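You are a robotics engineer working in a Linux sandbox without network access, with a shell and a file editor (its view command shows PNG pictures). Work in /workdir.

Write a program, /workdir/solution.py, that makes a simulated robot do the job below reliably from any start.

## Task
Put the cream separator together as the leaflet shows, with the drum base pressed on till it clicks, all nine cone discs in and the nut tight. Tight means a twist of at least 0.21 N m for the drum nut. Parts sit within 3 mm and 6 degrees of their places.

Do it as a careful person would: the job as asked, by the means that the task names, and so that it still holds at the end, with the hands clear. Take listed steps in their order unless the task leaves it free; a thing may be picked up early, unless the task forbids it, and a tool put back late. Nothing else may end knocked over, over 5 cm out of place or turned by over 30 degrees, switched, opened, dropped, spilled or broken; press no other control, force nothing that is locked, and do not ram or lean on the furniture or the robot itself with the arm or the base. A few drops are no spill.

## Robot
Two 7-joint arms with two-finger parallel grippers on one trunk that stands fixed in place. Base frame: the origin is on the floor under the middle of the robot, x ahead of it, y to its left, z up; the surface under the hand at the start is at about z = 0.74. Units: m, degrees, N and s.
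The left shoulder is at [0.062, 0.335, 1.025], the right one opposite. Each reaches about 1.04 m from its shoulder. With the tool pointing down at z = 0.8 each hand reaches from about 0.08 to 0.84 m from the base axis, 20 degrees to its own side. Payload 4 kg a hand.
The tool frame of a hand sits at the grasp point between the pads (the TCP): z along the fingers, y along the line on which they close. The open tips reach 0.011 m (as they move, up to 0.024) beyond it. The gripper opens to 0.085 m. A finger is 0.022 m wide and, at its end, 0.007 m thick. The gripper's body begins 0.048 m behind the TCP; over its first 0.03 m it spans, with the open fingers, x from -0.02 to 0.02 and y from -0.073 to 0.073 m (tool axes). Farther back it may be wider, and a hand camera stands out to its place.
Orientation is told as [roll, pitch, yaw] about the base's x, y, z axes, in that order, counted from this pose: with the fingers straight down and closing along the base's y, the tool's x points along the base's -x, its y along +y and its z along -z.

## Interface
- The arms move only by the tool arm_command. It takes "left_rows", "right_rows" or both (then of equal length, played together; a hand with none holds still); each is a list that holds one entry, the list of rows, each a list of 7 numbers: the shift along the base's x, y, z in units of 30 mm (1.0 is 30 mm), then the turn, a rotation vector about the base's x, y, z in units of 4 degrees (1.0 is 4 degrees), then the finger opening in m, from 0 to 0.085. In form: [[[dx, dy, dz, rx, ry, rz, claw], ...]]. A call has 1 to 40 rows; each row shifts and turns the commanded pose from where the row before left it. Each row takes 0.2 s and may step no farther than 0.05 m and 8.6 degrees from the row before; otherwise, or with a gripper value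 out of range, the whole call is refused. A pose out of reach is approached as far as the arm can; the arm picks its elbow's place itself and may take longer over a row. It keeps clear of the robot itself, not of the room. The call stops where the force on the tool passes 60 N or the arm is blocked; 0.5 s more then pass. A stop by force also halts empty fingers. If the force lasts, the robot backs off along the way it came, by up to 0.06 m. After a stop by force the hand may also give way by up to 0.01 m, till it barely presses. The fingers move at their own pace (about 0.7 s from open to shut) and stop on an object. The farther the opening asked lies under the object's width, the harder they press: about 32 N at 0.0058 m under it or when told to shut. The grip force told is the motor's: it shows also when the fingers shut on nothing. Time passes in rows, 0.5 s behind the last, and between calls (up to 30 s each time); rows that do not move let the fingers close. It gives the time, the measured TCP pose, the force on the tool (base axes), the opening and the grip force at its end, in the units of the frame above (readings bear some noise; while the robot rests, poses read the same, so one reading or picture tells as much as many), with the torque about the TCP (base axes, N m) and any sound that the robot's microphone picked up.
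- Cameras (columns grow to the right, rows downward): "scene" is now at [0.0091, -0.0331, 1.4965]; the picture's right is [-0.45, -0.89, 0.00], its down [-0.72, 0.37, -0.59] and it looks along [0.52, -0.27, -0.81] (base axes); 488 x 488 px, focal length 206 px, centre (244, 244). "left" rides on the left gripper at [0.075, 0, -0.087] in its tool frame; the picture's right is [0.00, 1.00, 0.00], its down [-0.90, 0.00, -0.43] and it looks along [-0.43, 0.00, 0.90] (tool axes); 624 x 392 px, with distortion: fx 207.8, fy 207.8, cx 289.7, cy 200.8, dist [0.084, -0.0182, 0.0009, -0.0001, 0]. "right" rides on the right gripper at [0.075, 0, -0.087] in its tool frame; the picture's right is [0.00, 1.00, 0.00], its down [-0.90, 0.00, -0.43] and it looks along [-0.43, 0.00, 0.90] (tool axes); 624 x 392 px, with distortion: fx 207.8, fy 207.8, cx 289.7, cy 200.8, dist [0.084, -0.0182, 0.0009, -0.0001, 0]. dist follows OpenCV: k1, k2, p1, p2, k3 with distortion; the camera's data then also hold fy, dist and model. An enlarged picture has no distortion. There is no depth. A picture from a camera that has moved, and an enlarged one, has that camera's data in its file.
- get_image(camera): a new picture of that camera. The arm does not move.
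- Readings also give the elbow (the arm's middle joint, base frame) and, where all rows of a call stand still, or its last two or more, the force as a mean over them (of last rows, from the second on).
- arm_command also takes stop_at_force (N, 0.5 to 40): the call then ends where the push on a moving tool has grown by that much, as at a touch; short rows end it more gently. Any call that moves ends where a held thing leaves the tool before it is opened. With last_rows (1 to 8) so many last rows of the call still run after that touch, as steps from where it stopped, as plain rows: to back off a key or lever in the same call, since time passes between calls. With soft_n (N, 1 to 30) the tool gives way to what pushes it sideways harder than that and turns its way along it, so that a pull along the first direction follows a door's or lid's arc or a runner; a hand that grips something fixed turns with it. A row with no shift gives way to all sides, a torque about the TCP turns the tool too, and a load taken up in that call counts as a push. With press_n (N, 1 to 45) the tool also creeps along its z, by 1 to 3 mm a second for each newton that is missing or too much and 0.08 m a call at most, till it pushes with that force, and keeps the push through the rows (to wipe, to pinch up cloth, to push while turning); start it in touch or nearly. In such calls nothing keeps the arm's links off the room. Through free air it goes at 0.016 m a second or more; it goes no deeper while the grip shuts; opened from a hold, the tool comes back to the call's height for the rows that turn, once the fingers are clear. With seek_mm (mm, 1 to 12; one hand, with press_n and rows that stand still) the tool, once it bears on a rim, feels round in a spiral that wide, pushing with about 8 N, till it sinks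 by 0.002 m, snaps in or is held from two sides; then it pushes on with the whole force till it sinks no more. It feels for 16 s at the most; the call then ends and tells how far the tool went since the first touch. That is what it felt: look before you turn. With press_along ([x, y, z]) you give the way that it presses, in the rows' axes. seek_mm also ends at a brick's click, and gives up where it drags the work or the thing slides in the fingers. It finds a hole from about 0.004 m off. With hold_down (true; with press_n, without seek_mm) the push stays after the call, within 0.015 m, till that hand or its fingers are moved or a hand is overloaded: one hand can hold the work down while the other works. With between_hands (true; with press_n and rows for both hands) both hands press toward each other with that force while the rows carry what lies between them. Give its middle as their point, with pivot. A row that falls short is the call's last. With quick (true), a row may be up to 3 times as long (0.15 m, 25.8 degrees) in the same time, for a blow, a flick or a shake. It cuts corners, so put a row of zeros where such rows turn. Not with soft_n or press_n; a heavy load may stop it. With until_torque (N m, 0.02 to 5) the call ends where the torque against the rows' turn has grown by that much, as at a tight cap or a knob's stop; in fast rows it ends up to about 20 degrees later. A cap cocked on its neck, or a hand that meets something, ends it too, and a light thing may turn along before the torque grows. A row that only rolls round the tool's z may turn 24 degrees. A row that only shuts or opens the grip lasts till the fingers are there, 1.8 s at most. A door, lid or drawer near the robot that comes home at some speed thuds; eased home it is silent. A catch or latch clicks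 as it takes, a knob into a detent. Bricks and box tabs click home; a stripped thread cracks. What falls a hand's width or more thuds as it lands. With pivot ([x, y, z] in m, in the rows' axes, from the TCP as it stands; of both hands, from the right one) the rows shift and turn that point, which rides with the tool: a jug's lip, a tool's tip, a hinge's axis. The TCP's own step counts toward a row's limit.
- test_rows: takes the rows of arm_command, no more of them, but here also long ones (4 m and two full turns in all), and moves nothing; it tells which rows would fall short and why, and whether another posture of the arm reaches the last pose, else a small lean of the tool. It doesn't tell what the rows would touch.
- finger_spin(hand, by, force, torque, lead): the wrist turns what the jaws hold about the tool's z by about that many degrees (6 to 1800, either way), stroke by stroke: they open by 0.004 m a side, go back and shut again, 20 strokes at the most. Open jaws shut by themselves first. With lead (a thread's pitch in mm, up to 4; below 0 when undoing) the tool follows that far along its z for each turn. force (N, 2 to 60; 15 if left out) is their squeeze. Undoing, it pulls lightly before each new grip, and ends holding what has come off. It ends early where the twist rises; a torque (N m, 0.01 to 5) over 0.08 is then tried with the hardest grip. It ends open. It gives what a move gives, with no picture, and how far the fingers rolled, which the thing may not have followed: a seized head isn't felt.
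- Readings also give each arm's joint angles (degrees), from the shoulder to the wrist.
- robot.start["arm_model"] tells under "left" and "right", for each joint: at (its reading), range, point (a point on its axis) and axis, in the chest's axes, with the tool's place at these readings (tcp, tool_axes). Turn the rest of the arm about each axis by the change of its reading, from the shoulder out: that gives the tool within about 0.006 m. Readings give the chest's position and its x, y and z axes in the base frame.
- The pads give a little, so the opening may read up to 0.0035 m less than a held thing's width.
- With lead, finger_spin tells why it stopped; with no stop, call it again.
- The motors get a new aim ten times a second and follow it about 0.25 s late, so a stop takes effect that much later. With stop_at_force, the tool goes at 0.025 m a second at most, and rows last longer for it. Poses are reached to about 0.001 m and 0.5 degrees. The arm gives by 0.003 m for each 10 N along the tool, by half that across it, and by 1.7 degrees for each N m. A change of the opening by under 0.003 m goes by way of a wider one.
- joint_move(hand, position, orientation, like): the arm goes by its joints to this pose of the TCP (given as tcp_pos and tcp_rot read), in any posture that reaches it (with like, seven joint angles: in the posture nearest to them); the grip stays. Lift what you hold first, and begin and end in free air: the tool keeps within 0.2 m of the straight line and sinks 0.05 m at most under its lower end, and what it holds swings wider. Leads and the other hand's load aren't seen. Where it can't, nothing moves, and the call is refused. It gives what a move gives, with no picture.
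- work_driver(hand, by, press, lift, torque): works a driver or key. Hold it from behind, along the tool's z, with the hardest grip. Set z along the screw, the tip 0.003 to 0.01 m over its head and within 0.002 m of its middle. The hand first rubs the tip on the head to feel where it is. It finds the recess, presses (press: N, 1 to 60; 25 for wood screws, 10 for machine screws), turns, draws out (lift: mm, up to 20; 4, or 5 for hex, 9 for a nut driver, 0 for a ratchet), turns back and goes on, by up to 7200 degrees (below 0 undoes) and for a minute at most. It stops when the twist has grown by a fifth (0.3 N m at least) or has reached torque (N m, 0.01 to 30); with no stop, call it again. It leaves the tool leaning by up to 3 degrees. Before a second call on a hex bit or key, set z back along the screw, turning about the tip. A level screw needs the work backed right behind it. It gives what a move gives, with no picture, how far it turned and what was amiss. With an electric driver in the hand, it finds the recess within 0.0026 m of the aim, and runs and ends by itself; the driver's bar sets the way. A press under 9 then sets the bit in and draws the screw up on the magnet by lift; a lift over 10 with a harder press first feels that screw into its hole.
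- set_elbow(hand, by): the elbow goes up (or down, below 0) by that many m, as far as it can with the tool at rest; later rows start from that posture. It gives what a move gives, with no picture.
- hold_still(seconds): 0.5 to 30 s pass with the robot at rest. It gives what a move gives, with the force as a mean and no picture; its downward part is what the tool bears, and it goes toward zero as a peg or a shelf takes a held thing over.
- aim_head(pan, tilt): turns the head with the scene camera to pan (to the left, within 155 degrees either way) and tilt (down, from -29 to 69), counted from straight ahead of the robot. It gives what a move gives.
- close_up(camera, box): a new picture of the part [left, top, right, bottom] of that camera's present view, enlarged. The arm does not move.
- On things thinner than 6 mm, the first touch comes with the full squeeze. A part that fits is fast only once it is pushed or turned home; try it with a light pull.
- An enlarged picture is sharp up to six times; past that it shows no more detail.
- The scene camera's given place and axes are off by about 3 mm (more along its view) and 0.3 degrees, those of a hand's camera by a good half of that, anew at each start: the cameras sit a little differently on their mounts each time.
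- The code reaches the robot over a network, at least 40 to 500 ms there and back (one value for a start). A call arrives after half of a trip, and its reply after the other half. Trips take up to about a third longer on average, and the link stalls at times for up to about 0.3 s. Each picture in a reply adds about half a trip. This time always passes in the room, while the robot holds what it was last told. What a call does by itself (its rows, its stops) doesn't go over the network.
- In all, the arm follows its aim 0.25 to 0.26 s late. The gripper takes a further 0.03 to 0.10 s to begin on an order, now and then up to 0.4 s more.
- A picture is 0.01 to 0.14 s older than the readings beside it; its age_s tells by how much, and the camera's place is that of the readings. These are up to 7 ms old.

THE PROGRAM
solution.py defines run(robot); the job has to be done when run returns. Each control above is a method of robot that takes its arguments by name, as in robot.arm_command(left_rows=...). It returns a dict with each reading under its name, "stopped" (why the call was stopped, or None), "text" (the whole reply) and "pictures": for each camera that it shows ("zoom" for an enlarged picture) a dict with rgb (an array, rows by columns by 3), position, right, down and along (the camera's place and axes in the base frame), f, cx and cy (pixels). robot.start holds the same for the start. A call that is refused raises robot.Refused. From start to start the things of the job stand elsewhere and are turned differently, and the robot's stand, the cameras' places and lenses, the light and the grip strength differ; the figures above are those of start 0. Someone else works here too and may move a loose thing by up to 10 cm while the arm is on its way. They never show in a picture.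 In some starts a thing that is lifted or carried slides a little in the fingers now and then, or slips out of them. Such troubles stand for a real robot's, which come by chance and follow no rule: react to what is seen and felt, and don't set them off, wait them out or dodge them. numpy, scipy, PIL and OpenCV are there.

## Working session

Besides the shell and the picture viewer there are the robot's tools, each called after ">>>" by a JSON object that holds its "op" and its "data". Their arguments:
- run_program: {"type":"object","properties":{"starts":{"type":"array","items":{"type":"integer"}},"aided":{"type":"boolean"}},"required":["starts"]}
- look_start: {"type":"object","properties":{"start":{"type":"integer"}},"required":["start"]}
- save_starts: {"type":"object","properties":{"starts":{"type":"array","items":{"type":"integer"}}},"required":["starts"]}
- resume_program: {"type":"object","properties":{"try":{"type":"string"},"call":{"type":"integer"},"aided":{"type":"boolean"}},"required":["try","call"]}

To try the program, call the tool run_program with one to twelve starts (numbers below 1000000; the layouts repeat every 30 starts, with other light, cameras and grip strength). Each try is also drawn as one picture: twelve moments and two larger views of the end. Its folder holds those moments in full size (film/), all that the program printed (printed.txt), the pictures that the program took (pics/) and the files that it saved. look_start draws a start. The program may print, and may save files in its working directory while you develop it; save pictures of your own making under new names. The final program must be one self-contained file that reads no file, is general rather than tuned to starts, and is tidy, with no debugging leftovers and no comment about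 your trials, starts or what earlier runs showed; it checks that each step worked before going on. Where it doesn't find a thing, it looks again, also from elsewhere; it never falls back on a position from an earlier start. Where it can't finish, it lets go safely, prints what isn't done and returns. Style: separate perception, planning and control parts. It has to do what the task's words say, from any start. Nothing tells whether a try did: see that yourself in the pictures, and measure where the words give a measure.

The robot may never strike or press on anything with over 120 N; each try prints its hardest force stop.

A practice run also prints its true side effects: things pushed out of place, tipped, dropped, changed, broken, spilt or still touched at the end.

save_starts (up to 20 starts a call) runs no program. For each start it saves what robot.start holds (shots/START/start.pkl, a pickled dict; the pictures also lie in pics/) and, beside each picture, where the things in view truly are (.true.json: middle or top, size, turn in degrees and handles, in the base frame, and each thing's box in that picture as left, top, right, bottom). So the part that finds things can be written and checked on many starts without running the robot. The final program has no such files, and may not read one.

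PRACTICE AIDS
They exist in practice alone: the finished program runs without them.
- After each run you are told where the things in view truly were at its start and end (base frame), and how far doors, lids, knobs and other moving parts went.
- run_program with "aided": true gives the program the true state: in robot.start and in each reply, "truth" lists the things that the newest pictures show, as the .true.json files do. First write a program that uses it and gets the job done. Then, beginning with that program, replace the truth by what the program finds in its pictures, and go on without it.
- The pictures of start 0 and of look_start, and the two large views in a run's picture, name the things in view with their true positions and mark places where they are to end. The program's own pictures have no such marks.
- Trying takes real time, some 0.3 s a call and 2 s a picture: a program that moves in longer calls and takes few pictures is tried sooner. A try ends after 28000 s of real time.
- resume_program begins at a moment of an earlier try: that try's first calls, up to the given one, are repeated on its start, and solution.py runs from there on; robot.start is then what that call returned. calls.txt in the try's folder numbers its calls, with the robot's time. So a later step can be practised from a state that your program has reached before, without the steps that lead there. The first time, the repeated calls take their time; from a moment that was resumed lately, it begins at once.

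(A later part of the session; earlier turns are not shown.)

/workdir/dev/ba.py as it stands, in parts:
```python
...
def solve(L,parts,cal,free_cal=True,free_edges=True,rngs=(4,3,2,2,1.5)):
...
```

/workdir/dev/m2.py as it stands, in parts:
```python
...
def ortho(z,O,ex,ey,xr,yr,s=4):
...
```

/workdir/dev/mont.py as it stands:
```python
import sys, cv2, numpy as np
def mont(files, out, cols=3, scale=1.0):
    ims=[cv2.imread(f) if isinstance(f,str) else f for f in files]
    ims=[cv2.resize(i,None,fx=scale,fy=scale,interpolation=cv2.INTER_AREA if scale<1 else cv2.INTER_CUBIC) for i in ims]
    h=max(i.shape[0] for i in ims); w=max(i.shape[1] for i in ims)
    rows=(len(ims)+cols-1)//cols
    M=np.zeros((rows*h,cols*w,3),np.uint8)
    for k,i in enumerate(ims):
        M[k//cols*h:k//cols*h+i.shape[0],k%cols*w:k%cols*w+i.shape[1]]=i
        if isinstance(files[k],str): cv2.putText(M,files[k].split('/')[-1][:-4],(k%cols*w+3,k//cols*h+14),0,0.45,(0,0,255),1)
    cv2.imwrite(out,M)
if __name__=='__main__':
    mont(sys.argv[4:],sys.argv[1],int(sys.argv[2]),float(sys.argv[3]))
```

View /workdir/start0/pics/000_scene.png

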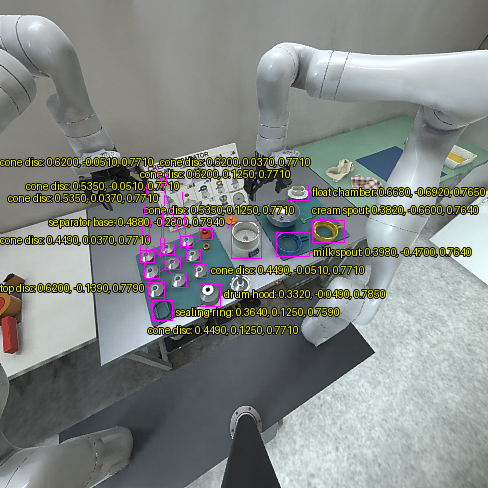

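```bash
cd /workdir && cat > dev/t.py <<'E'
import pickle,sys,cv2,numpy as np
sys.path.insert(0,'dev')
from mont import mont
L=pickle.load(open('runs/007_start3/log.pkl','rb'))
mont([z['rgb'][...,::-1] for z in L[:4]],'v/a.png',2)
L=pickle.load(open('runs/006_start1/log.pkl','rb'))
print([(i,z['tag']) for i,z in enumerate(L)])
mont([z['rgb'][...,::-1] for z in L[:2]],'v/b.png',2)
L=pickle.load(open('runs/005_start1/log.pkl','rb'))
print([(i,z['tag']) for i,z in enumerate(L)])
print(L[0].keys())
E
python3 dev/t.py; ls runs/006_start1 runs/006_start1/pics; cat shots/3/pics/000_scene.true.json | head -60
```

```text
[(0, 'leaflet'), (1, 'leaflet'), (2, 'gripper'), (3, 'gripper'), (4, 'gripper'), (5, 'gripper'), (6, 'gripper'), (7, 'gripper'), (8, 'gripper'), (9, 'gripper'), (10, 'drum_hand'), (11, 'drum_side'), (12, 'drum_under'), (13, 'hood_hand'), (14, 'hood_side'), (15, 'hood_under'), (16, 'float_hand'), (17, 'float_side'), (18, 'float_under'), (19, 'milk_hand'), (20, 'milk_side'), (21, 'milk_under'), (22, 'bowl_hand'), (23, 'bowl_side'), (24, 'bowl_under'), (25, 'chamber_hand'), (26, 'chamber_side'), (27, 'chamber_under')]
[(0, 'base'), (1, 'base'), (2, 'base'), (3, 'drum'), (4, 'drum'), (5, 'drum'), (6, 'hood'), (7, 'hood'), (8, 'hood'), (9, 'milk'), (10, 'milk'), (11, 'milk'), (12, 'bowl'), (13, 'bowl'), (14, 'bowl'), (15, 'chamber'), (16, 'chamber'), (17, 'chamber'), (18, 'plug'), (19, 'plug'), (20, 'plug'), (21, 'nut'), (22, 'nut'), (23, 'nut'), (24, 'float'), (25, 'float'), (26, 'float'), (27, 'top'), (28, 'top'), (29, 'top'), (30, 'disc'), (31, 'disc'), (32, 'disc'), (33, 'ring'), (34, 'ring'), (35, 'ring')]
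dict_keys(['position', 'right', 'down', 'along', 'f', 'cx', 'cy', 'age_s', 'rgb', 'tag', 'hand', 'tcp', 'R'])
runs/006_start1:
calls.txt
film
film.png
log.pkl
pics
printed.txt
solution.py

runs/006_start1/pics:
000_left.json
000_left.png
000_right.json
000_right.png
000_scene.json
000_scene.png
004_zoom.json
004_zoom.png
006_zoom.json
006_zoom.png
013_zoom.json
013_zoom.png
016_zoom.json
016_zoom.png
018_zoom.json
018_zoom.png
020_zoom.json
020_zoom.png
023_zoom.json
023_zoom.png
026_zoom.json
026_zoom.png
028_zoom.json
028_zoom.png
030_zoom.json
030_zoom.png
042_zoom.json
042_zoom.png
043_zoom.json
043_zoom.png
045_zoom.json
045_zoom.png
064_zoom.json
064_zoom.png
065_zoom.json
065_zoom.png
067_zoom.json
067_zoom.png
087_zoom.json
087_zoom.png
088_zoom.json
088_zoom.png
090_zoom.json
090_zoom.png
108_zoom.json
108_zoom.png
109_zoom.json
109_zoom.png
112_zoom.json
112_zoom.png
129_zoom.json
129_zoom.png
130_zoom.json
130_zoom.png
133_zoom.json
133_zoom.png
150_zoom.json
150_zoom.png
151_zoom.json
151_zoom.png
154_zoom.json
154_zoom.png
{"time_s": 0.0, "things": [{"name": "separator base", "centre": [0.608, -0.281, 0.794], "size": [0.134, 0.136, 0.109], "yaw": -90.0, "tilt": 0, "foot_top_z": [0.74, 0.849], "box": [230, 185, 265, 229]}, {"name": "sealing ring", "centre": [0.462, 0.133, 0.759], "size": [0.07, 0.07, 0.004], "yaw": -89.0, "tilt": 0, "foot_top_z": [0.757, 0.76], "box": [133, 272, 156, 292]}, {"name": "cone disc", "centre": [0.548, 0.134, 0.771], "size": [0.058, 0.058, 0.013], "yaw": -89.0, "tilt": 0, "foot_top_z": [0.765, 0.778], "box": [130, 252, 148, 267]}, {"name": "cone disc", "centre": [0.549, 0.046, 0.771], "size": [0.058, 0.058, 0.013], "yaw": -89.0, "tilt": 0, "foot_top_z": [0.765, 0.778], "box": [156, 244, 174, 258]}, {"name": "cone disc", "centre": [0.55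, -0.042, 0.771], "size": [0.058, 0.058, 0.013], "yaw": -89.0, "tilt": 0, "foot_top_z": [0.765, 0.778], "box": [182, 236, 199, 250]}, {"name": "cone disc", "centre": [0.633, 0.135, 0.771], "size": [0.058, 0.058, 0.013], "yaw": -89.0, "tilt": 0, "foot_top_z": [0.765, 0.778], "box": [126, 233, 144, 247]}, {"name": "cone disc", "centre": [0.634, 0.047, 0.771], "size": [0.058, 0.058, 0.013], "yaw": -89.0, "tilt": 0, "foot_top_z": [0.765, 0.778], "box": [152, 226, 168, 239]}, {"name": "cone disc", "centre": [0.635, -0.041, 0.771], "size": [0.058, 0.058, 0.013], "yaw": -89.0, "tilt": 0, "foot_top_z": [0.765, 0.778], "box": [176, 219, 192, 232]}, {"name": "cone disc", "centre": [0.718, 0.136, 0.771], "size": [0.058, 0.058, 0.013], "yaw": -89.0, "tilt": 0, "foot_top_z": [0.765, 0.778], "box": [123, 217, 139, 229]}, {"name": "cone disc", "centre": [0.719, 0.048, 0.771], "size": [0.058, 0.058, 0.013], "yaw": -89.0, "tilt": 0, "foot_top_z": [0.765, 0.778], "box": [147, 210, 163, 222]}, {"name": "cone disc", "centre": [0.72, -0.04, 0.771], "size": [0.058, 0.058, 0.013], "yaw": -89.0, "tilt": 0, "foot_top_z": [0.765, 0.778], "box": [170, 203, 186, 215]}, {"name": "top disc", "centre": [0.722, -0.128, 0.779], "size": [0.058, 0.058, 0.028], "yaw": -89.0, "tilt": 0, "foot_top_z": [0.765, 0.792], "box": [193, 195, 208, 208]}, {"name": "drum hood", "centre": [0.456, -0.077, 0.785], "size": [0.069, 0.069, 0.073], "yaw": -69.0, "tilt": 0, "foot_top_z": [0.748, 0.821], "box": [196, 247, 219, 273]}, {"name": "milk spout", "centre": [0.491, -0.474, 0.764], "size": [0.111, 0.158, 0.032], "yaw": -10.0, "tilt": 0, "foot_top_z": [0.748, 0.78], "box": [286, 207, 328, 234]}, {"name": "cream spout", "centre": [0.538, -0.803, 0.76], "size": [0.111, 0.158, 0.032], "yaw": 84.0, "tilt": 5, "foot_top_z":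 [0.738, 0.782], "box": [358, 177, 391, 204]}, {"name": "float chamber", "centre": [0.729, -0.689, 0.766], "size": [0.111, 0.111, 0.036], "yaw": -40.0, "tilt": 0, "foot_top_z": [0.748, 0.784], "box": [310, 158, 335, 177]}]}
```

View /workdir/v/a.png

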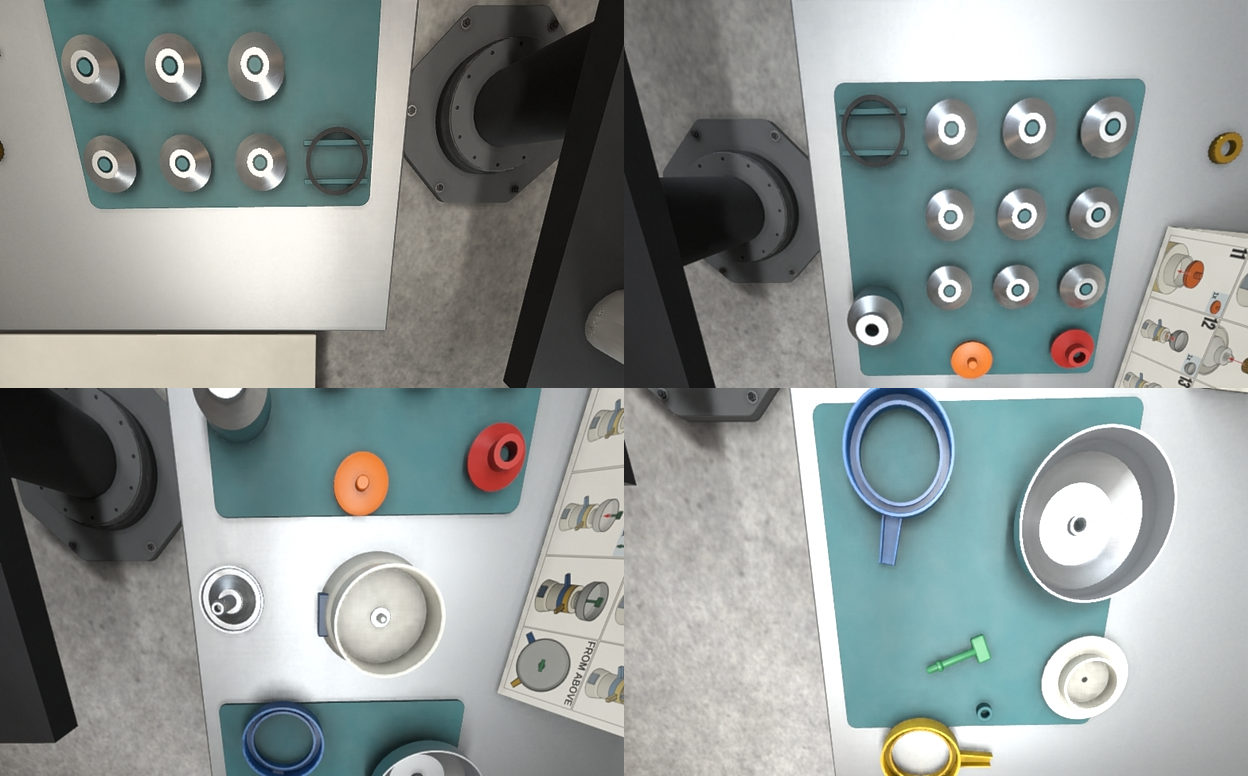

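View /workdir/v/b.png

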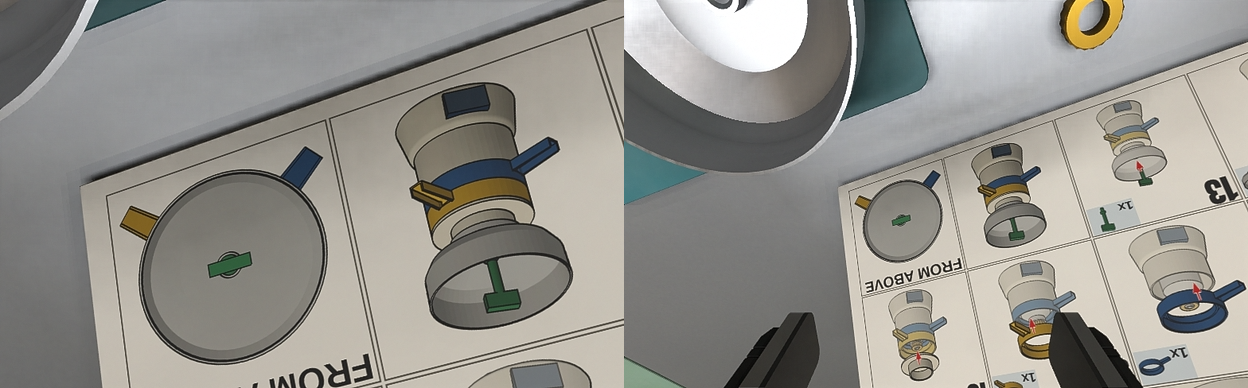

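```bash
cd /workdir && cat > dev/t.py <<'E'
import sys; sys.path.insert(0,'dev')
from m2 import *
L0=pickle.load(open('runs/005_start1/log.pkl','rb'))
ims=[]
for z in L0[18:21]:
    ims.append(cv2.resize(z['rgb'][...,::-1],None,fx=1,fy=1))
    ims.append(ortho(z,np.array([0.48,-0.58,0.756]),np.array([1.,0,0]),np.array([0,1.,0]),(-62,62),(-39,39),5))
mont(ims,'v/a.png',2)
m=pickle.load(open('runs/007_start3/log.pkl','rb'))[5]
for q in m['Q']: print(q[0],q[1],q[3],q[4])
for h in ('left','right'):
    a=m['start']['arm_model'][h]
    print(h,a if not isinstance(a,dict) else {k:v for k,v in a.items()})
print([k for k in m['start']])
E
python3 dev/t.py
```

```text
left [0.4998 0.219  1.16  ] [1.5, 21.2, -20.9, 60.8, 7.4, 99.1, 70.2] [0.2108, 0.3319, 1.4203]
left [0.4033 0.5469 1.1582] [-37.8, 13.1, -7.1, 71.1, 1.5, 95.9, 121.1] [0.1323, 0.3918, 1.4344]
right [0.5195 0.0197 1.1593] [37.0, 45.1, -0.4, 17.0, 0.2, 117.6, 52.9] [0.3003, -0.1572, 1.322]
right [ 0.5202 -0.2967  1.1598] [4.1, 20.9, 0.4, 59.7, -0.4, 99.3, 86.3] [0.2102, -0.3228, 1.4194]
right [ 0.521  -0.6209  1.1601] [-30.3, 36.1, 7.0, 34.3, -4.7, 109.7, 124.5] [0.2725, -0.4597, 1.3669]
right [ 0.2985 -0.749   1.1577] [-56.2, 24.3, 8.5, 55.0, -3.9, 101.0, 153.2] [0.1505, -0.4785, 1.409]
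left {'at': [-4.6, 17.57, -40.84, 81.7, 11.43, 84.9, 144.05], 'range': [[-175.0, 175.0], [-126.0, 126.0], [-175.0, 175.0], [2.0, 145.0], [-175.0, 175.0], [-117.0, 117.0], [-175.0, 175.0]], 'point': [[0.06, 0.33, -0.1284], [0.0596, 0.3354, 0.0], [0.1224, 0.3468, 0.2006], [0.1821, 0.3468, 0.4024], [0.3466, 0.2198, 0.3852], [0.432, 0.1578, 0.3759], [0.4319, 0.1576, 0.2084]], 'axis': [[0.0, 0.0, -1.0], [-0.0801, 0.9968, 0.0], [0.3008, 0.0242, 0.9534], [0.5609, 0.804, -0.1974], [0.8066, -0.5844, -0.0884], [0.5867, 0.8098, 0.0001], [0.0005, -0.0002, -1.0]], 'slides': [False, False, False, False, False, False, False], 'tcp': [0.432, 0.1576, 0.0664], 'tool_axes': [[-1.0, -0.0004, -0.0005], [-0.0004, 1.0, -0.0003], [0.0005, -0.0002, -1.0]]}
right {'at': [-40.73, 35.17, -82.09, 87.47, 34.85, 87.48, 138.66], 'range': [[-175.0, 175.0], [-126.0, 126.0], [-175.0, 175.0], [2.0, 145.0], [-175.0, 175.0], [-117.0, 117.0], [-175.0, 175.0]], 'point': [[0.06, -0.33, -0.1284], [0.0565, -0.3341, 0.0], [0.1442, -0.418, 0.172], [0.2327, -0.493, 0.3476], [0.3857, -0.3514, 0.3422], [0.465, -0.2814, 0.3376], [0.4651, -0.2812, 0.1702]], 'axis': [[0.0, 0.0, 1.0], [0.6524, 0.7578, 0.0], [-0.4366, 0.3759, -0.8174], [-0.5237, 0.6326, 0.5706], [-0.7501, -0.6599, 0.0432], [-0.6606, 0.7508, -0.0004], [-0.0009, -0.0002, 1.0]], 'slides': [False, False, False, False, False, False, False], 'tcp': [0.4652, -0.2812, 0.0281], 'tool_axes': [[-1.0, 0.0, -0.0009], [0.0, 1.0, 0.0002], [0.0009, 0.0002, -1.0]]}
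['stopped', 'text', 'time', 'left_tcp_pos', 'left_tcp_rot', 'left_force', 'left_ft_torque', 'left_gripper_width', 'left_grasp_force', 'left_joint angles', 'left_elbow', 'right_tcp_pos', 'right_tcp_rot', 'right_force', 'right_ft_torque', 'right_gripper_width', 'right_grasp_force', 'right_joint angles', 'right_elbow', 'chest position', 'chest axes', 'head pan, tilt', 'truth', 'pictures', 'arm_model']
```

View /workdir/v/a.png

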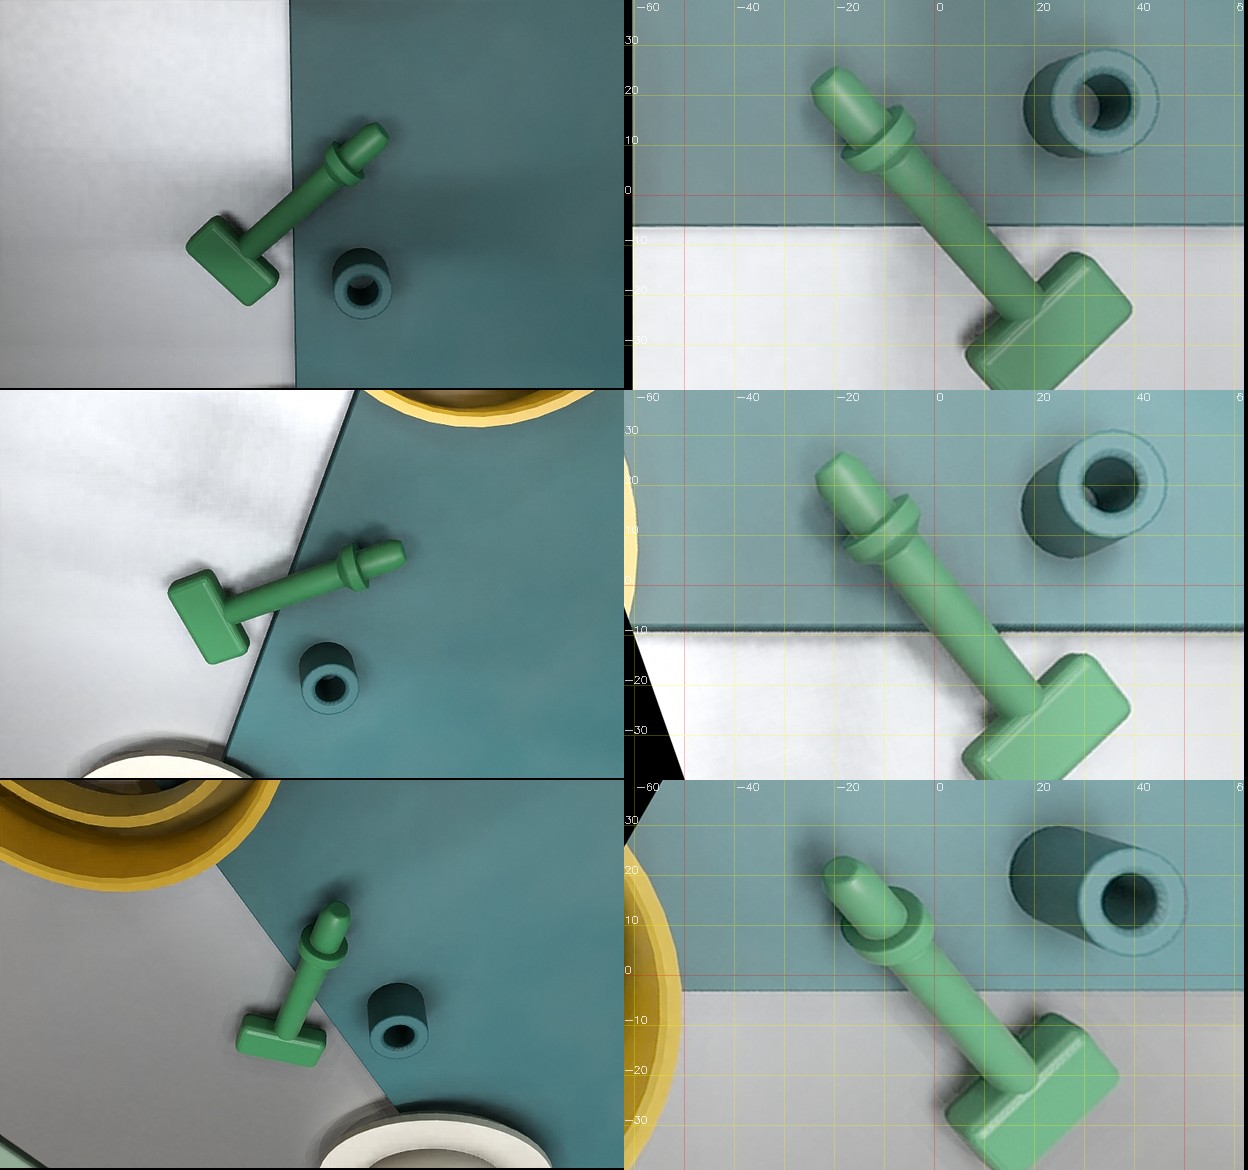

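```bash
mkdir -p /workdir/dev/src && cd /workdir/dev/src && cat > 10_geometry.py <<'E'
"""Puts the cream separator together as its leaflet shows.

Every part is found with the hand cameras by fitting its edges, looked at again just before it is
taken, measured once more in the fingers, set on the stack under force watch and checked in its seat.

Lengths are in mm and angles in degrees. A hand's frame has its origin at the TCP, y along the line
on which the fingers close and z up along the hand; its camera sits on the -x side.

Sections: geometry, the kit, perception, planning, control, the job.
"""
from dataclasses import dataclass
from functools import cached_property, lru_cache
from itertools import product

import cv2
import numpy as np
from scipy import ndimage
from scipy.spatial.transform import Rotation

# ======================================================================================================
# Geometry
# ======================================================================================================

UP = np.array([0.0, 0.0, 1.0])


def unit(vectors):
    return vectors / (np.linalg.norm(vectors, axis=-1, keepdims=True) + 1e-12)


def wrapped(angle):
    return (angle + 180.0) % 360.0 - 180.0


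def bearing(vector):
    return np.degrees(np.arctan2(vector[1], vector[0]))


def turned(roll=0.0, pitch=0.0, yaw=0.0):
    return Rotation.from_euler('xyz', [roll, pitch, yaw], degrees=True).as_matrix()


class Pose:
    """A place `p` and a turn `R`. `pose @ other` chains poses or carries points."""

    def __init__(self, p=(0, 0, 0), R=None):
        self.p = np.array(p, float)
        self.R = np.eye(3) if R is None else np.array(R, float)

    def __matmul__(self, other):
        if isinstance(other, Pose):
            return Pose(self.p + self.R @ other.p, self.R @ other.R)
        return np.asarray(other) @ self.R.T + self.p

    @property
    def inverse(self):
        return Pose(-self.p @ self.R, self.R.T)

    @property
    def axis(self):
        return self.R[:, 2]

    @property
    def tilt(self):
        return np.degrees(np.arccos(np.clip(self.R[2, 2], -1, 1)))

    @property
    def heading(self):
        return bearing(self.R[:, 0])

    def shifted(self, shift):
        return Pose(self.p + shift, self.R)

    def stepped(self, step, pivot=None):
        """The pose after a shift step[:3] and a turn step[3:] about the pivot, both in base axes."""
        pivot = self.p if pivot is None else pivot
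        turn = Rotation.from_rotvec(step[3:], degrees=True).as_matrix()
        return Pose(pivot + step[:3] + turn @ (self.p - pivot), turn @ self.R)

    def step_to(self, other):
        return np.r_[other.p - self.p, Rotation.from_matrix(other.R @ self.R.T).as_rotvec(degrees=True)]

    def aligned(self, axis, pivot=None):
        """The pose after the smallest turn that brings its z along the axis."""
        about = np.cross(self.axis, axis)
        angle = np.degrees(np.arctan2(np.linalg.norm(about), self.axis @ axis))
        return self.stepped(np.r_[0, 0, 0, unit(about) * angle], pivot)


def round_points(radius, height, count):
    angle = np.arange(count) * 2 * np.pi / count
    return np.stack([radius * np.cos(angle), radius * np.sin(angle), np.full(count, float(height))], 1)


def line_points(start, end, gap):
    start, end = np.array(start, float), np.array(end, float)
    return np.linspace(start, end, int(np.ceil(np.linalg.norm(end - start) / gap)) + 1)


@dataclass(eq=False)
class Shape:
    """A solid made of an outline (r, z) turned about z and of blocks (low corner, high corner).

    What a camera sees of it: circles (r, z), the flanks of turned walls ((r, z), (r, z)) and
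    straight edges (start, end, rounding).
    """
    name: str
    colour: str = 'plain'
    outline: tuple = ()
    blocks: tuple = ()
    circles: tuple = ()
    walls: tuple = ()
    edges: tuple = ()

    GRID = 0.25
    BORDER = 30.0

    @cached_property
    def _section(self):
        """Signed distance to the outline, as a table over z and r."""
        corners = np.array(self.outline, float)
        low = np.array([-corners[:, 0].max() - self.BORDER, corners[:, 1].min() - self.BORDER])
        columns, rows = np.ceil((corners.max(0) + self.BORDER - low) / self.GRID).astype(int)
        solid = np.zeros((rows, columns), np.uint8)
        for side in (1, -1):
            cv2.fillPoly(solid, [np.round((corners * (side, 1) - low) / self.GRID).astype(np.int32)], 1)
        table = ndimage.distance_transform_edt(1 - solid) - ndimage.distance_transform_edt(solid) * solid + solid
        return table.astype(np.float32) * self.GRID, low

    def distance(self, points):
        """Signed distance of points, given in the shape's frame, from its surface."""
        nearest = np.full(points.shape[:-1], np.inf)
        if self.outline:
            table, low = self._section
            column = (np.hypot(points[..., 0], points[..., 1]) - low[0]) / self.GRID + 0.5
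            row = (points[..., 2] - low[1]) / self.GRID + 0.5
            i, j = np.clip(row, 0, table.shape[0] - 1), np.minimum(column, table.shape[1] - 1)
            nearest = table[i.astype(int), j.astype(int)] + np.hypot(row - i, column - j) * self.GRID
        for low, high in self.blocks:
            beyond = np.maximum(low - points, points - high)
            nearest = np.minimum(nearest, np.linalg.norm(np.maximum(beyond, 0), axis=-1)
                                 + np.minimum(beyond.max(-1), 0))
        return nearest

    @lru_cache(maxsize=None)
    def skin(self, gap=8.0):
        """Points all over the surface."""
        points = []
        for start, end in zip(self.outline, self.outline[1:] + self.outline[:1]):
            points += [round_points(r, z, int(2 * np.pi * r / gap) + 1) for r, z in line_points(start, end, gap)[1:]]
        for low, high in self.blocks:
            grid = np.array(list(product(*[line_points(a, b, gap) for a, b in zip(low, high)])))
            points.append(grid[(np.isclose(grid, low) | np.isclose(grid, high)).any(1)])
        return np.concatenate(points)

    @cached_property
    def ball(self):
        """Middle and radius of a ball that holds the shape."""
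        middle = (self.skin().min(0) + self.skin().max(0)) / 2
        return middle, np.linalg.norm(self.skin() - middle, axis=1).max()

    def contour(self, eye):
        """Points, and the directions there, of the lines that may show from the eye."""
        gap = np.clip(self.ball[1] / 18, 1.2, 8.0)
        points, directions = [], []
        for radius, height in self.circles:
            ring = round_points(radius, height, int(np.clip(2 * np.pi * radius / gap, 20, 96)))
            points.append(ring)
            directions.append(np.cross(UP, ring) / radius)
        lines = []
        for (r0, z0), (r1, z1) in self.walls:
            cosine = (r0 + (r1 - r0) / (z1 - z0) * (eye[2] - z0)) / np.hypot(eye[0], eye[1])
            for side in (1, -1) if abs(cosine) < 0.97 else ():
                around = turned(yaw=bearing(eye) + side * np.degrees(np.arccos(cosine)))
                lines.append((around @ (r0, 0, z0), around @ (r1, 0, z1)))
        for start, end, rounding in self.edges:
            across = unit(np.cross(np.subtract(end, start), eye - start)) * rounding
            lines += [(start + side * across, end + side * across) for side in ((1, -1) if rounding else (0,))]
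        for start, end in lines:
            along = line_points(start, end, gap * 0.6)
            points.append((along[1:] + along[:-1]) / 2)
            directions.append(unit(np.diff(along, axis=0)))
        return np.concatenate(points), np.concatenate(directions)


@dataclass(eq=False)
class Thing:
    shape: Shape
    pose: Pose

    @property
    def middle(self):
        return self.pose @ self.shape.ball[0]

    @property
    def radius(self):
        return self.shape.ball[1]

    def skin(self, gap=8.0):
        return self.pose @ self.shape.skin(gap)

    def distance(self, points):
        return self.shape.distance(self.pose.inverse @ points)


def clearance(points, things, enough=30.0):
    """The least distance between the points and the things, up to `enough`."""
    least = enough
    for thing in things:
        near = points[np.linalg.norm(points - thing.middle, axis=-1) < thing.radius + least]
        if len(near):
            least = min(least, thing.distance(near).min())
    return least


E
cat > 20_kit.py <<'E'
# ======================================================================================================
# The kit. A part's frame has its origin in the middle of its underside and x toward its label or snout.
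# ======================================================================================================

TABLE_HEIGHT = 740.0
MAT_THICKNESS = 8.0


def block_edges(low, high, rounding=0.0):
    corners = list(product(*zip(np.add(low, rounding), np.subtract(high, rounding))))
    return tuple((np.array(a), np.array(b), rounding) for a, b in product(corners, corners)
                 if a < b and np.count_nonzero(np.subtract(a, b)) == 1)


def spout(name, colour):
    return Shape(
        name, colour,
        outline=((40.8, 0), (49.5, 0), (50.5, 5.5), (54.4, 5.5), (54.4, 31.2), (51.5, 31.2), (51.5, 9), (43.6, 9),
                 (43.6, 18.4), (40.8, 18.4)),
        blocks=(((53, -9, 6), (78, 9, 16.5)), ((78, -9, 3), (102, 9, 13.5))),
        circles=((54.4, 31.2), (51.5, 31.2), (43.6, 18.4), (40.8, 18.4)),
        edges=tuple((np.array([58, y, 19.9]), np.array([101, y, 14.0]), 0) for y in (-9.1, -7.1, 7.1, 9.1)))


LABEL = ((58, -22.5, 12), (68.3, 22.5, 42.8))
HOUSING = Shape(
    'separator base',
    outline=((0, 0), (66, 0), (62, 46), (54.4, 57.3), (54.4, 108.5), (51.1, 108.5), (51.1, 57), (10.5, 57),
             (10.5, 62.5), (5.2, 62.5), (5.2, 70), (2.4, 78.2), (0, 78.2)),
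    blocks=(LABEL,), circles=((54.4, 108.5), (51.1, 108.5), (51.1, 57), (10.5, 62.5)),
    edges=block_edges(*LABEL))
DRUM = Shape(
    'drum base',
    outline=((5.5, 0), (38.05, 0), (38.05, 14), (35.8, 14), (35.8, 6), (28.5, 6), (14.4, 19), (13.5, 22.6),
             (7.9, 22.6), (7.9, 92), (5.85, 95.5), (3.85, 95.5), (3.85, 20), (5.5, 18)),
    circles=((38.05, 14), (35.8, 14), (13.5, 22.6), (5.85, 95.5), (3.85, 95.5)),
    walls=(((7.9, 25), (7.9, 80)),))
RING = Shape(
    'sealing ring', 'dark',
    outline=((30.05, 0), (35.05, 0), (35.05, 3.5), (30.05, 3.5)),
    circles=((35.05, 3.5), (30.05, 3.5), (35.05, 0), (30.05, 0)))
DISC = Shape(
    'cone disc',
    outline=((27.5, 0), (29.1, 0), (29.1, 1.5), (14.1, 12.8), (8.45, 12.8), (8.45, 11.3), (13.5, 11.3)),
    circles=((29.1, 1.5), (14.1, 12.8), (8.45, 12.8)))
TOP_DISC = Shape(
    'top disc', 'red',
    outline=((27.5, 0), (29.1, 0), (29.1, 1.6), (14, 12.8), (14, 27.6), (8.45, 27.6), (8.45, 11.3), (13.5, 11.3)),
    circles=((29.1, 1.6), (14, 27.6), (8.45, 27.6)), walls=(((14, 14), (14, 27)),))
HOOD = Shape(
    'drum hood',
    outline=((31.5, 0), (33.85, 0), (33.85, 46.5), (18.6, 61.4), (18.6, 73), (8.45, 73), (8.45, 69), (16, 69),
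             (16, 60), (31.5, 45)),
    circles=((33.85, 46.5), (18.6, 73), (8.45, 73), (18.65, 61.4), (33.85, 0.5)), walls=(((33.85, 2), (33.85, 45)),))
NUT = Shape(
    'drum nut', 'brass',
    outline=((8.5, 0), (16, 0), (16, 12.5), (8.5, 12.5)),
    circles=((15, 12.5), (8.5, 12.5)))
MILK_SPOUT = spout('milk spout', 'blue')
CREAM_SPOUT = spout('cream spout', 'yellow')
CHAMBER = Shape(
    'float chamber',
    outline=((0, 6), (47, 6), (47, 0), (49.5, 0), (50.5, 6), (55, 6), (55, 9.5), (33.5, 9.5), (33.5, 35.3),
             (30.4, 35.3), (30.4, 9.5), (0, 9.5)),
    circles=((55, 9.5), (33.5, 35.3), (30.4, 35.3), (33.4, 9.5), (30.4, 9.5), (3.8, 9.5)))
FLOAT = Shape(
    'float', 'orange',
    outline=((0, 0), (29.1, 0), (29.1, 10), (7, 12.2), (7, 22), (5.8, 23.4), (0, 23.4)),
    circles=((29.1, 10), (29, 0), (7, 12.2), (5.8, 23.4)))
BOWL = Shape(
    'bowl',
    outline=((5, 12), (34.5, 12), (34.5, 0), (38.5, 0), (38.5, 12), (65, 27), (73.2, 45), (73.2, 71.6), (71.4, 71.6),
             (71.4, 45), (63.3, 28.5), (38.8, 15.2), (10.2, 15.2), (10.2, 24), (7.3, 26.3), (5, 24)),
    circles=((73.2, 71.6), (71.4, 71.6), (63.3, 28.5), (38.8, 15.2), (7.3, 26.3)))
HANDLE = ((-4, -15.5, 64), (4, 15.5, 80))
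PLUG = Shape(
    'plug', 'green',
    outline=((0, 0), (3.2, 0), (4.8, 4), (4.8, 15), (8.2, 15), (8.2, 19), (4.5, 21), (4.5, 64), (0, 64)),
    blocks=(HANDLE,), circles=((3.2, 0), (8.2, 15), (8.2, 19)),
    walls=(((3.2, 0), (4.8, 4)), ((4.8, 4), (4.8, 14)), ((8.2, 15), (8.2, 19)), ((4.5, 22), (4.5, 63))),
    edges=block_edges(*HANDLE, rounding=1.5))
SOCKET = Shape(
    'socket', 'teal',
    outline=((5.5, 0), (10.5, 0), (10.5, 16), (5.5, 16)), circles=((10.5, 16), (5.5, 16)))
SHEET = ((0, -210, 0), (4, 210, 300))
LEAFLET = Shape('leaflet', blocks=(SHEET,), edges=block_edges((0, -210, 0), (0, 210, 300)))


def tip_reach(opening):
    """How far the finger tips stand beyond the TCP."""
    return np.sqrt(57.3 ** 2 - (opening / 2 - 5.5) ** 2) - 32.7


@lru_cache(maxsize=None)
def fingers(opening):
    half, tip = opening / 2, -tip_reach(opening)
    blocks = []
    for wide, thick, low, high in ((11, 7, 0, 6), (11, 12.5, 6, 42), (14, 32, 42, 60)):
        blocks.append(((-wide, half, tip + low), (wide, half + thick, tip + high)))
        blocks.append(((-wide, -half - thick, tip + low), (wide, -half, tip + high)))
    return Shape('fingers', blocks=tuple(blocks))


PALM = Shape(
    'palm', outline=((0, 90), (39, 90), (39, 140), (47, 140), (47, 340), (0, 340)),
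    blocks=(((-20, -73, 48), (20, 73, 98)), ((-100, -25, 81), (-66, 25, 125)), ((-75, -45, 120), (-40, 45, 160)),
            ((30, -15, 80), (55, 15, 130))))


E
cat > 30_perception.py <<'E'
# ======================================================================================================
# Perception
# ======================================================================================================

HUES = {'red': (-20, 14), 'orange': (8, 42), 'brass': (25, 62), 'yellow': (32, 66), 'green': (95, 158),
        'teal': (160, 200), 'blue': (196, 245)}


class View:
    """An enlarged picture, the pose of its camera (x right, y down, z ahead) and what hides things in it."""

    def __init__(self, picture, mount_error=np.zeros(6)):
        axes = np.stack([picture['right'], picture['down'], picture['along']], 1)
        told = Pose(1000 * np.asarray(picture['position']), Rotation.from_matrix(axes).as_matrix())
        self.camera = told @ Pose().stepped(mount_error)
        self.focal, self.centre = picture['f'], np.array([picture['cx'], picture['cy']])
        self.rgb = cv2.GaussianBlur(np.asarray(picture['rgb'], np.float32), (0, 0), 0.7)
        self.size = np.array(self.rgb.shape[1::-1])
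        self.grain = 0.4 + np.median(np.linalg.norm(np.diff(self.rgb, axis=1), axis=-1))
        self.hiders = []

    def project(self, points):
        local = self.camera.inverse @ points
        return self.centre + self.focal * local[..., :2] / np.maximum(local[..., 2:], 1.0)

    def shows(self, pixels, border=3):
        return ((pixels > border) & (pixels < self.size - border)).all(-1)

    def sample(self, pixels):
        return cv2.remap(self.rgb, (pixels - 0.5).astype(np.float32), None, cv2.INTER_LINEAR,
                         borderMode=cv2.BORDER_REPLICATE)

    def sees(self, points, things):
        """Which of the points lie in the picture with none of the things in front of them."""
        seen = self.shows(self.project(points))
        rays = unit(self.camera.p - points)
        for thing in [*things, *self.hiders]:
            ahead = ((thing.middle - points) * rays).sum(1)
            miss = np.linalg.norm(points + rays * ahead[:, None] - thing.middle, axis=1)
            crossing = np.flatnonzero(seen & (miss < thing.radius) & (ahead > -thing.radius))
            depths = np.maximum(ahead[crossing, None] - thing.radius, 1.2) + np.arange(0, 2 * thing.radius, 1.2)
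            inside = thing.distance(points[crossing, None] + rays[crossing, None] * depths[..., None]) < -0.3
            seen[crossing] = ~inside.any(1)
        return seen


def has_colour(rgb, colour):
    hue, saturation, value = np.moveaxis(cv2.cvtColor(rgb / np.float32(255), cv2.COLOR_RGB2HSV), -1, 0)
    if colour == 'plain':
        return (saturation < 0.3) | has_colour(rgb, 'teal')
    if colour == 'dark':
        return value < 0.55
    low, high = HUES[colour]
    return ((hue - low) % 360 < high - low) & (saturation > 0.2) & (value > 0.08)


def colour_share(view, thing, points=None, colour=None):
    """The share of the thing's visible surface that has its colour."""
    points = thing.skin(thing.radius / 9) if points is None else points
    points = points[view.sees(points, [thing])]
    if len(points) < 3:
        return 0.0
    return has_colour(view.sample(view.project(points)[None]), colour or thing.shape.colour).mean()


@dataclass
class Slack:
    """How far off a guessed pose may be."""
    across: float
    height: float
    tilt: float
    heading: float = 4.0

    @property
    def spread(self):
        return np.array([self.across, self.across, self.height, self.tilt, self.tilt, self.heading])


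@dataclass
class Fit:
    pose: Pose
    match: float = 0.0  # share of the visible contour that lies on edges of the picture
    seen: float = 0.0  # share of the contour that is visible
    weight: np.ndarray = None  # information matrix of the pose

    @property
    def good(self):
        return self.match > 0.5 and self.seen > 0.15


def edges_across(view, pixels, tangents, reach, count=10):
    """Offsets and strengths (0 to 1) of the picture's edges that run along the tangents, within reach."""
    normals = tangents[:, ::-1] * (1, -1)
    offsets = np.arange(-reach - 2, reach + 2.1, 0.5)
    scan = pixels[:, None] + normals[:, None] * offsets[:, None]
    before, middle, after = (view.sample(scan + tangents[:, None] * shift) for shift in (-1.5, 0, 1.5))
    slope = np.linalg.norm(np.gradient(before + middle + after, 0.5, axis=1), axis=-1) / 3
    skew = np.linalg.norm(after - before, axis=-1) / 3
    left, here, right = slope[:, :-2], slope[:, 1:-1], slope[:, 2:]
    clear = np.maximum(slope - 1.5 * skew - 0.5 * view.grain, 0)
    dominant = slope / (ndimage.maximum_filter1d(slope, 13, axis=1) + 1e-6)
    strength = (clear / (clear + view.grain) * dominant)[:, 1:-1] * ((here >= left) & (here > right))
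    place = offsets[1:-1] + 0.25 * (left - right) / np.minimum(left - 2 * here + right, -1e-6)
    best = np.argsort(-strength, axis=1)[:, :count]
    return np.take_along_axis(place, best, 1), np.take_along_axis(strength, best, 1)


def match_edges(jacobian, offsets, strengths, spread, prior, starts, blurs):
    """Anneals each start toward the step that lays the contour on edges; returns the likeliest step."""
    evidence = 40.0 / len(jacobian)
    products = (jacobian[:, :, None] * jacobian[:, None]).reshape(len(jacobian), -1)
    steps = starts
    for blur in blurs:
        shifts = steps @ jacobian.T
        pull = strengths * np.exp(-0.5 * np.minimum(((offsets - shifts[..., None]) / blur) ** 2, 60))
        total = pull.sum(-1) + 0.15
        weight = (evidence / blur ** 2 * (1 - 0.15 / total) @ products).reshape(-1, 6, 6)
        goal = evidence / blur ** 2 * ((pull * offsets).sum(-1) / total) @ jacobian + prior / spread ** 2
        steps = np.linalg.solve(weight + np.diag(spread ** -2.0), goal[..., None])[..., 0]
    best = np.argmax(evidence * np.log(total).sum(1) - 0.5 * (((steps - prior) / spread) ** 2).sum(1))
    return steps[best], weight[best], np.mean(total[best] > 0.3)


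def fit(views, guess, slack, others=(), pivot=None, tries=60):
    """The pose near the guessed thing's at which its contour lies best on the edges of the pictures."""
    random = np.random.default_rng(0)
    pose, spread = guess.pose, slack.spread
    pivot = guess.middle if pivot is None else pivot
    moved = np.zeros(6)
    for share, count in ((1.0, tries), (0.25, tries // 4 + 1), (0.0, 1)):
        scans, seen = [], 0.0
        for view in views:
            points, directions = guess.shape.contour(pose.inverse @ view.camera.p)
            points, directions = pose @ points, directions @ pose.R.T
            visible = view.sees(points, [Thing(guess.shape, pose), *others])
            seen = max(seen, visible.mean())
            if visible.sum() < 12:
                continue
            points, pixels = points[visible], view.project(points[visible])
            tangents = unit(view.project(points + 0.01 * directions[visible]) - pixels)
            motions = [*np.broadcast_to(np.eye(3)[:, None], (3, *points.shape)),
                       *np.radians(np.cross(np.eye(3)[:, None], points - pivot - moved[:3]))]
            jacobian = np.stack([((view.project(points + 0.01 * motion) - pixels) / 0.01
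                                  * tangents[:, ::-1] * (1, -1)).sum(1) for motion in motions], 1)
            sway = share * np.sqrt(((jacobian * spread) ** 2).sum(1).mean())
            scans.append((jacobian, *edges_across(view, pixels, tangents, min(2.5 * sway + 3, 90)), sway))
        if not scans:
            return Fit(guess.pose)
        jacobian, offsets, strengths = (np.concatenate([scan[i] for scan in scans]) for i in range(3))
        starts = random.normal(size=(count, 6)) * spread * share
        starts[0] = 0
        blurs = np.geomspace(max(0.35 * scans[0][3], 1.0), 0.7, 14 if share else 6)
        step, weight, match = match_edges(jacobian, offsets, strengths, spread, -moved, starts, blurs)
        pose = pose.stepped(step, pivot + moved[:3])
        moved += step
    return Fit(pose, match, seen, weight)


E
cat > /workdir/dev/build.py <<'E'
import glob,sys
src=''.join(open(f).read() for f in sorted(glob.glob('/workdir/dev/src/[0-9]*.py'))).rstrip()+'\n'
open('/workdir/dev/sep.py','w').write(src)
if len(sys.argv)>1:
    out=src
    if sys.argv[1]!='final':
        out+='\n\n'+open('/workdir/dev/hooks.py').read()
        for f in sys.argv[2:]: out+='\n\n'+open('/workdir/dev/'+f).read()
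    open('/workdir/solution.py','w').write(out)
E
cat > /workdir/dev/tools.py <<'E'
import sys,pickle,time,os,glob,json
sys.path.insert(0,'/workdir/dev')
os.system('python3 /workdir/dev/build.py')
from sep import *
from mont import mont
np.set_printoptions(precision=2,suppress=True,linewidth=170)
def overlay(view,things,s=2,crop=None,others=(),gamma=0.8,col=(0,0,255)):
    im=cv2.resize(view.rgb[...,::-1],None,fx=s,fy=s,interpolation=cv2.INTER_CUBIC); im=(255*(np.clip(im,0,255)/255.)**gamma).astype(np.uint8); A=[]
    for t in things:
        if not (t.shape.circles or t.shape.edges): continue
        P,_=t.shape.contour(t.pose.inverse@view.camera.p); P=t.pose@P
        for u in view.project(P[view.sees(P,[t,*others])]):
            cv2.circle(im,(int(u[0]*s*8-4),int(u[1]*s*8-4)),int(3+2.5*s),col,-1,cv2.LINE_AA,3); A.append(u*s)
    if crop and A:
        A=np.array(A); c=(A.min(0)+A.max(0))/2; h=max(np.ptp(A,axis=0))*0.58
        M=np.array([[crop/2/h,0,crop/2-c[0]*crop/2/h],[0,crop/2/h,crop/2-c[1]*crop/2/h]]); im=cv2.warpAffine(im,M,(crop,crop),flags=cv2.INTER_AREA)
    return im
def ps(p): return f'({p.p[0]:.1f},{p.p[1]:.1f},{p.p[2]:.1f}) tilt {p.tilt:.1f} hd {p.heading:.1f}'
E
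cd /workdir && cat > dev/t.py <<'E'
from tools import *
L=pickle.load(open('runs/005_start1/log.pkl','rb')); parts,cal=pickle.load(open('v/ba1.pkl','rb'))
S=dict(base=HOUSING,drum=DRUM,hood=HOOD,milk=MILK_SPOUT,bowl=BOWL,chamber=CHAMBER,plug=PLUG,nut=NUT,float=FLOAT,top=TOP_DISC,disc=DISC,ring=RING)
print({k:v['pose'][:3]*1000 for k,v in parts.items()})
G={k:Pose(v['pose'][:3]*1000) for k,v in parts.items()}
G['base']=Pose((513.4,-140.8,740),turned(yaw=178)); G['milk']=Pose((356,-313,748),turned(yaw=-22))
G['plug']=Pose((457.5,-556.5,757),turned(yaw=-48)@turned(pitch=99))
pickle.dump({k:(g.p,g.R) for k,g in G.items()},open('v/g1.pkl','wb'))
E
python3 dev/t.py
```

```text
{'base': array([ 513.4 , -140.83,  739.49]), 'drum': array([348.93, -90.85, 739.37]), 'hood': array([355.29,  31.59, 747.84]), 'bowl': array([ 575.61, -308.24,  747.23]), 'float': array([475.04,  23.28, 748.34]), 'top': array([637.19,  42.98, 765.49]), 'disc': array([457.63, 301.08, 765.6 ]), 'ring': array([372.17, 297.82, 757.44])}
```

```bash
cd /workdir && cat > dev/t.py <<'E'
from tools import *
L=pickle.load(open('runs/005_start1/log.pkl','rb')); parts,cal=pickle.load(open('v/ba1.pkl','rb'))
S=dict(base=HOUSING,drum=DRUM,hood=HOOD,milk=MILK_SPOUT,bowl=BOWL,chamber=CHAMBER,plug=PLUG,nut=NUT,float=FLOAT,top=TOP_DISC,disc=DISC,ring=RING)
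G={k:Pose(*g) for k,g in pickle.load(open('v/g1.pkl','rb')).items()}
ce={h:np.r_[c[:3]*1000,np.degrees(c[3:])] for h,c in cal.items()}; print(ce)
ims=[];rng=np.random.default_rng(1)
for k,s in S.items():
    V=[View(z,ce[z['hand']]) for z in L if z['tag']==k]
    if k not in G:
        A=sum(np.eye(3)-np.outer(v.camera.axis*0+d,d) for v in V for d in [unit(v.camera.R@np.r_[(v.size/2-v.centre)/v.focal,1])])
        b=sum((np.eye(3)-np.outer(d,d))@v.camera.p for v in V for d in [unit(v.camera.R@np.r_[(v.size/2-v.centre)/v.focal,1])])
        p=np.linalg.solve(A,b); G[k]=Pose((p[0],p[1],742))
    t0=time.time(); f=fit(V,Thing(s,G[k]),Slack(5,4,4)); f=fit(V,Thing(s,f.pose),Slack(2,2,2,2)); t=time.time()-t0
    E=[];M=[];t0=time.time()
    for v in V:
        for i in range(4):
            g=fit([v],Thing(s,f.pose.stepped(rng.normal(size=6)*[3,3,2,1.5,1.5,2])),Slack(4,3,3)); e=f.pose.step_to(g.pose); E.append(np.r_[np.hypot(*e[:2]),e[2],np.hypot(e[3],e[4])]); M.append(g.match)
    E=np.array(E)
    print(k,ps(f.pose),f'm {f.match:.2f} s {f.seen:.2f} t {t:.2f} single t {(time.time()-t0)/12:.2f} m {min(M):.2f} col {colour_share(V[0],Thing(s,f.pose)):.2f}','med',np.median(np.abs(E),0),'max',np.abs(E).max(0))
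    ims.append(overlay(V[2],[Thing(s,f.pose)],2,380)); G[k]=f.pose
mont(ims,'v/a.png',4)
pickle.dump({k:(g.p,g.R) for k,g in G.items()},open('v/g2.pkl','wb'))
E
python3 dev/t.py
```

```text
{'left': array([ 1.04, -0.82, -0.59,  0.09, -0.03,  0.05]), 'right': array([ 0.8 , -1.07,  0.12, -0.  ,  0.06, -0.07])}
base (513.9,-140.7,739.3) tilt 0.2 hd 177.6 m 0.90 s 0.78 t 0.34 single t 0.05 m 0.86 col 0.99 med [0.37 0.21 0.2 ] max [1.06 0.5  0.51]
drum (348.9,-90.8,739.3) tilt 0.0 hd 0.0 m 0.98 s 0.98 t 0.21 single t 0.03 m 0.84 col 1.00 med [0.15 0.15 0.03] max [0.72 2.83 1.58]
hood (355.4,31.5,747.9) tilt 0.1 hd 0.0 m 0.96 s 0.77 t 0.18 single t 0.03 m 0.94 col 0.99 med [0.4  0.54 0.13] max [0.56 0.63 0.34]
milk (355.9,-312.8,748.0) tilt 0.2 hd -21.4 m 0.91 s 1.00 t 0.35 single t 0.06 m 0.93 col 0.91 med [0.16 0.33 0.35] max [0.66 0.52 0.49]
bowl (575.6,-308.2,747.3) tilt 0.2 hd -0.0 m 0.98 s 1.00 t 0.25 single t 0.04 m 0.94 col 1.00 med [0.68 0.64 0.19] max [0.71 0.78 0.26]
chamber (617.0,-590.8,746.8) tilt 6.9 hd 0.1 m 0.73 s 0.83 t 0.21 single t 0.04 m 0.76 col 1.00 med [1.03 2.56 0.76] max [2.79 2.87 1.  ]
plug (457.2,-556.8,761.2) tilt 100.3 hd 130.7 m 0.66 s 0.63 t 0.24 single t 0.04 m 0.63 col 0.82 med [0.65 3.45 1.28] max [3.74 4.95 2.26]
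nut (631.4,-119.8,741.5) tilt 1.3 hd -0.0 m 0.07 s 1.00 t 0.10 single t 0.02 m 0.08 col 0.07 med [3.91 2.11 2.59] max [8.53 4.6  4.83]
float (474.9,23.3,748.4) tilt 0.3 hd 0.0 m 0.83 s 0.75 t 0.14 single t 0.02 m 0.83 col 0.95 med [0.35 0.18 0.24] max [0.4  0.66 1.53]
top (637.2,43.1,765.6) tilt 0.2 hd -0.0 m 0.99 s 1.00 t 0.15 single t 0.03 m 0.35 col 1.00 med [0.19 0.31 0.08] max [9.26 0.38 3.83]
disc (457.6,301.1,765.6) tilt 0.1 hd -0.0 m 1.00 s 1.00 t 0.15 single t 0.02 m 1.00 col 1.00 med [0.23 0.25 0.14] max [0.25 0.3  0.17]
ring (372.1,297.8,757.5) tilt 0.1 hd 0.0 m 0.91 s 0.89 t 0.22 single t 0.04 m 0.90 col 1.00 med [0.14 0.36 0.17] max [0.33 0.72 1.94]
```

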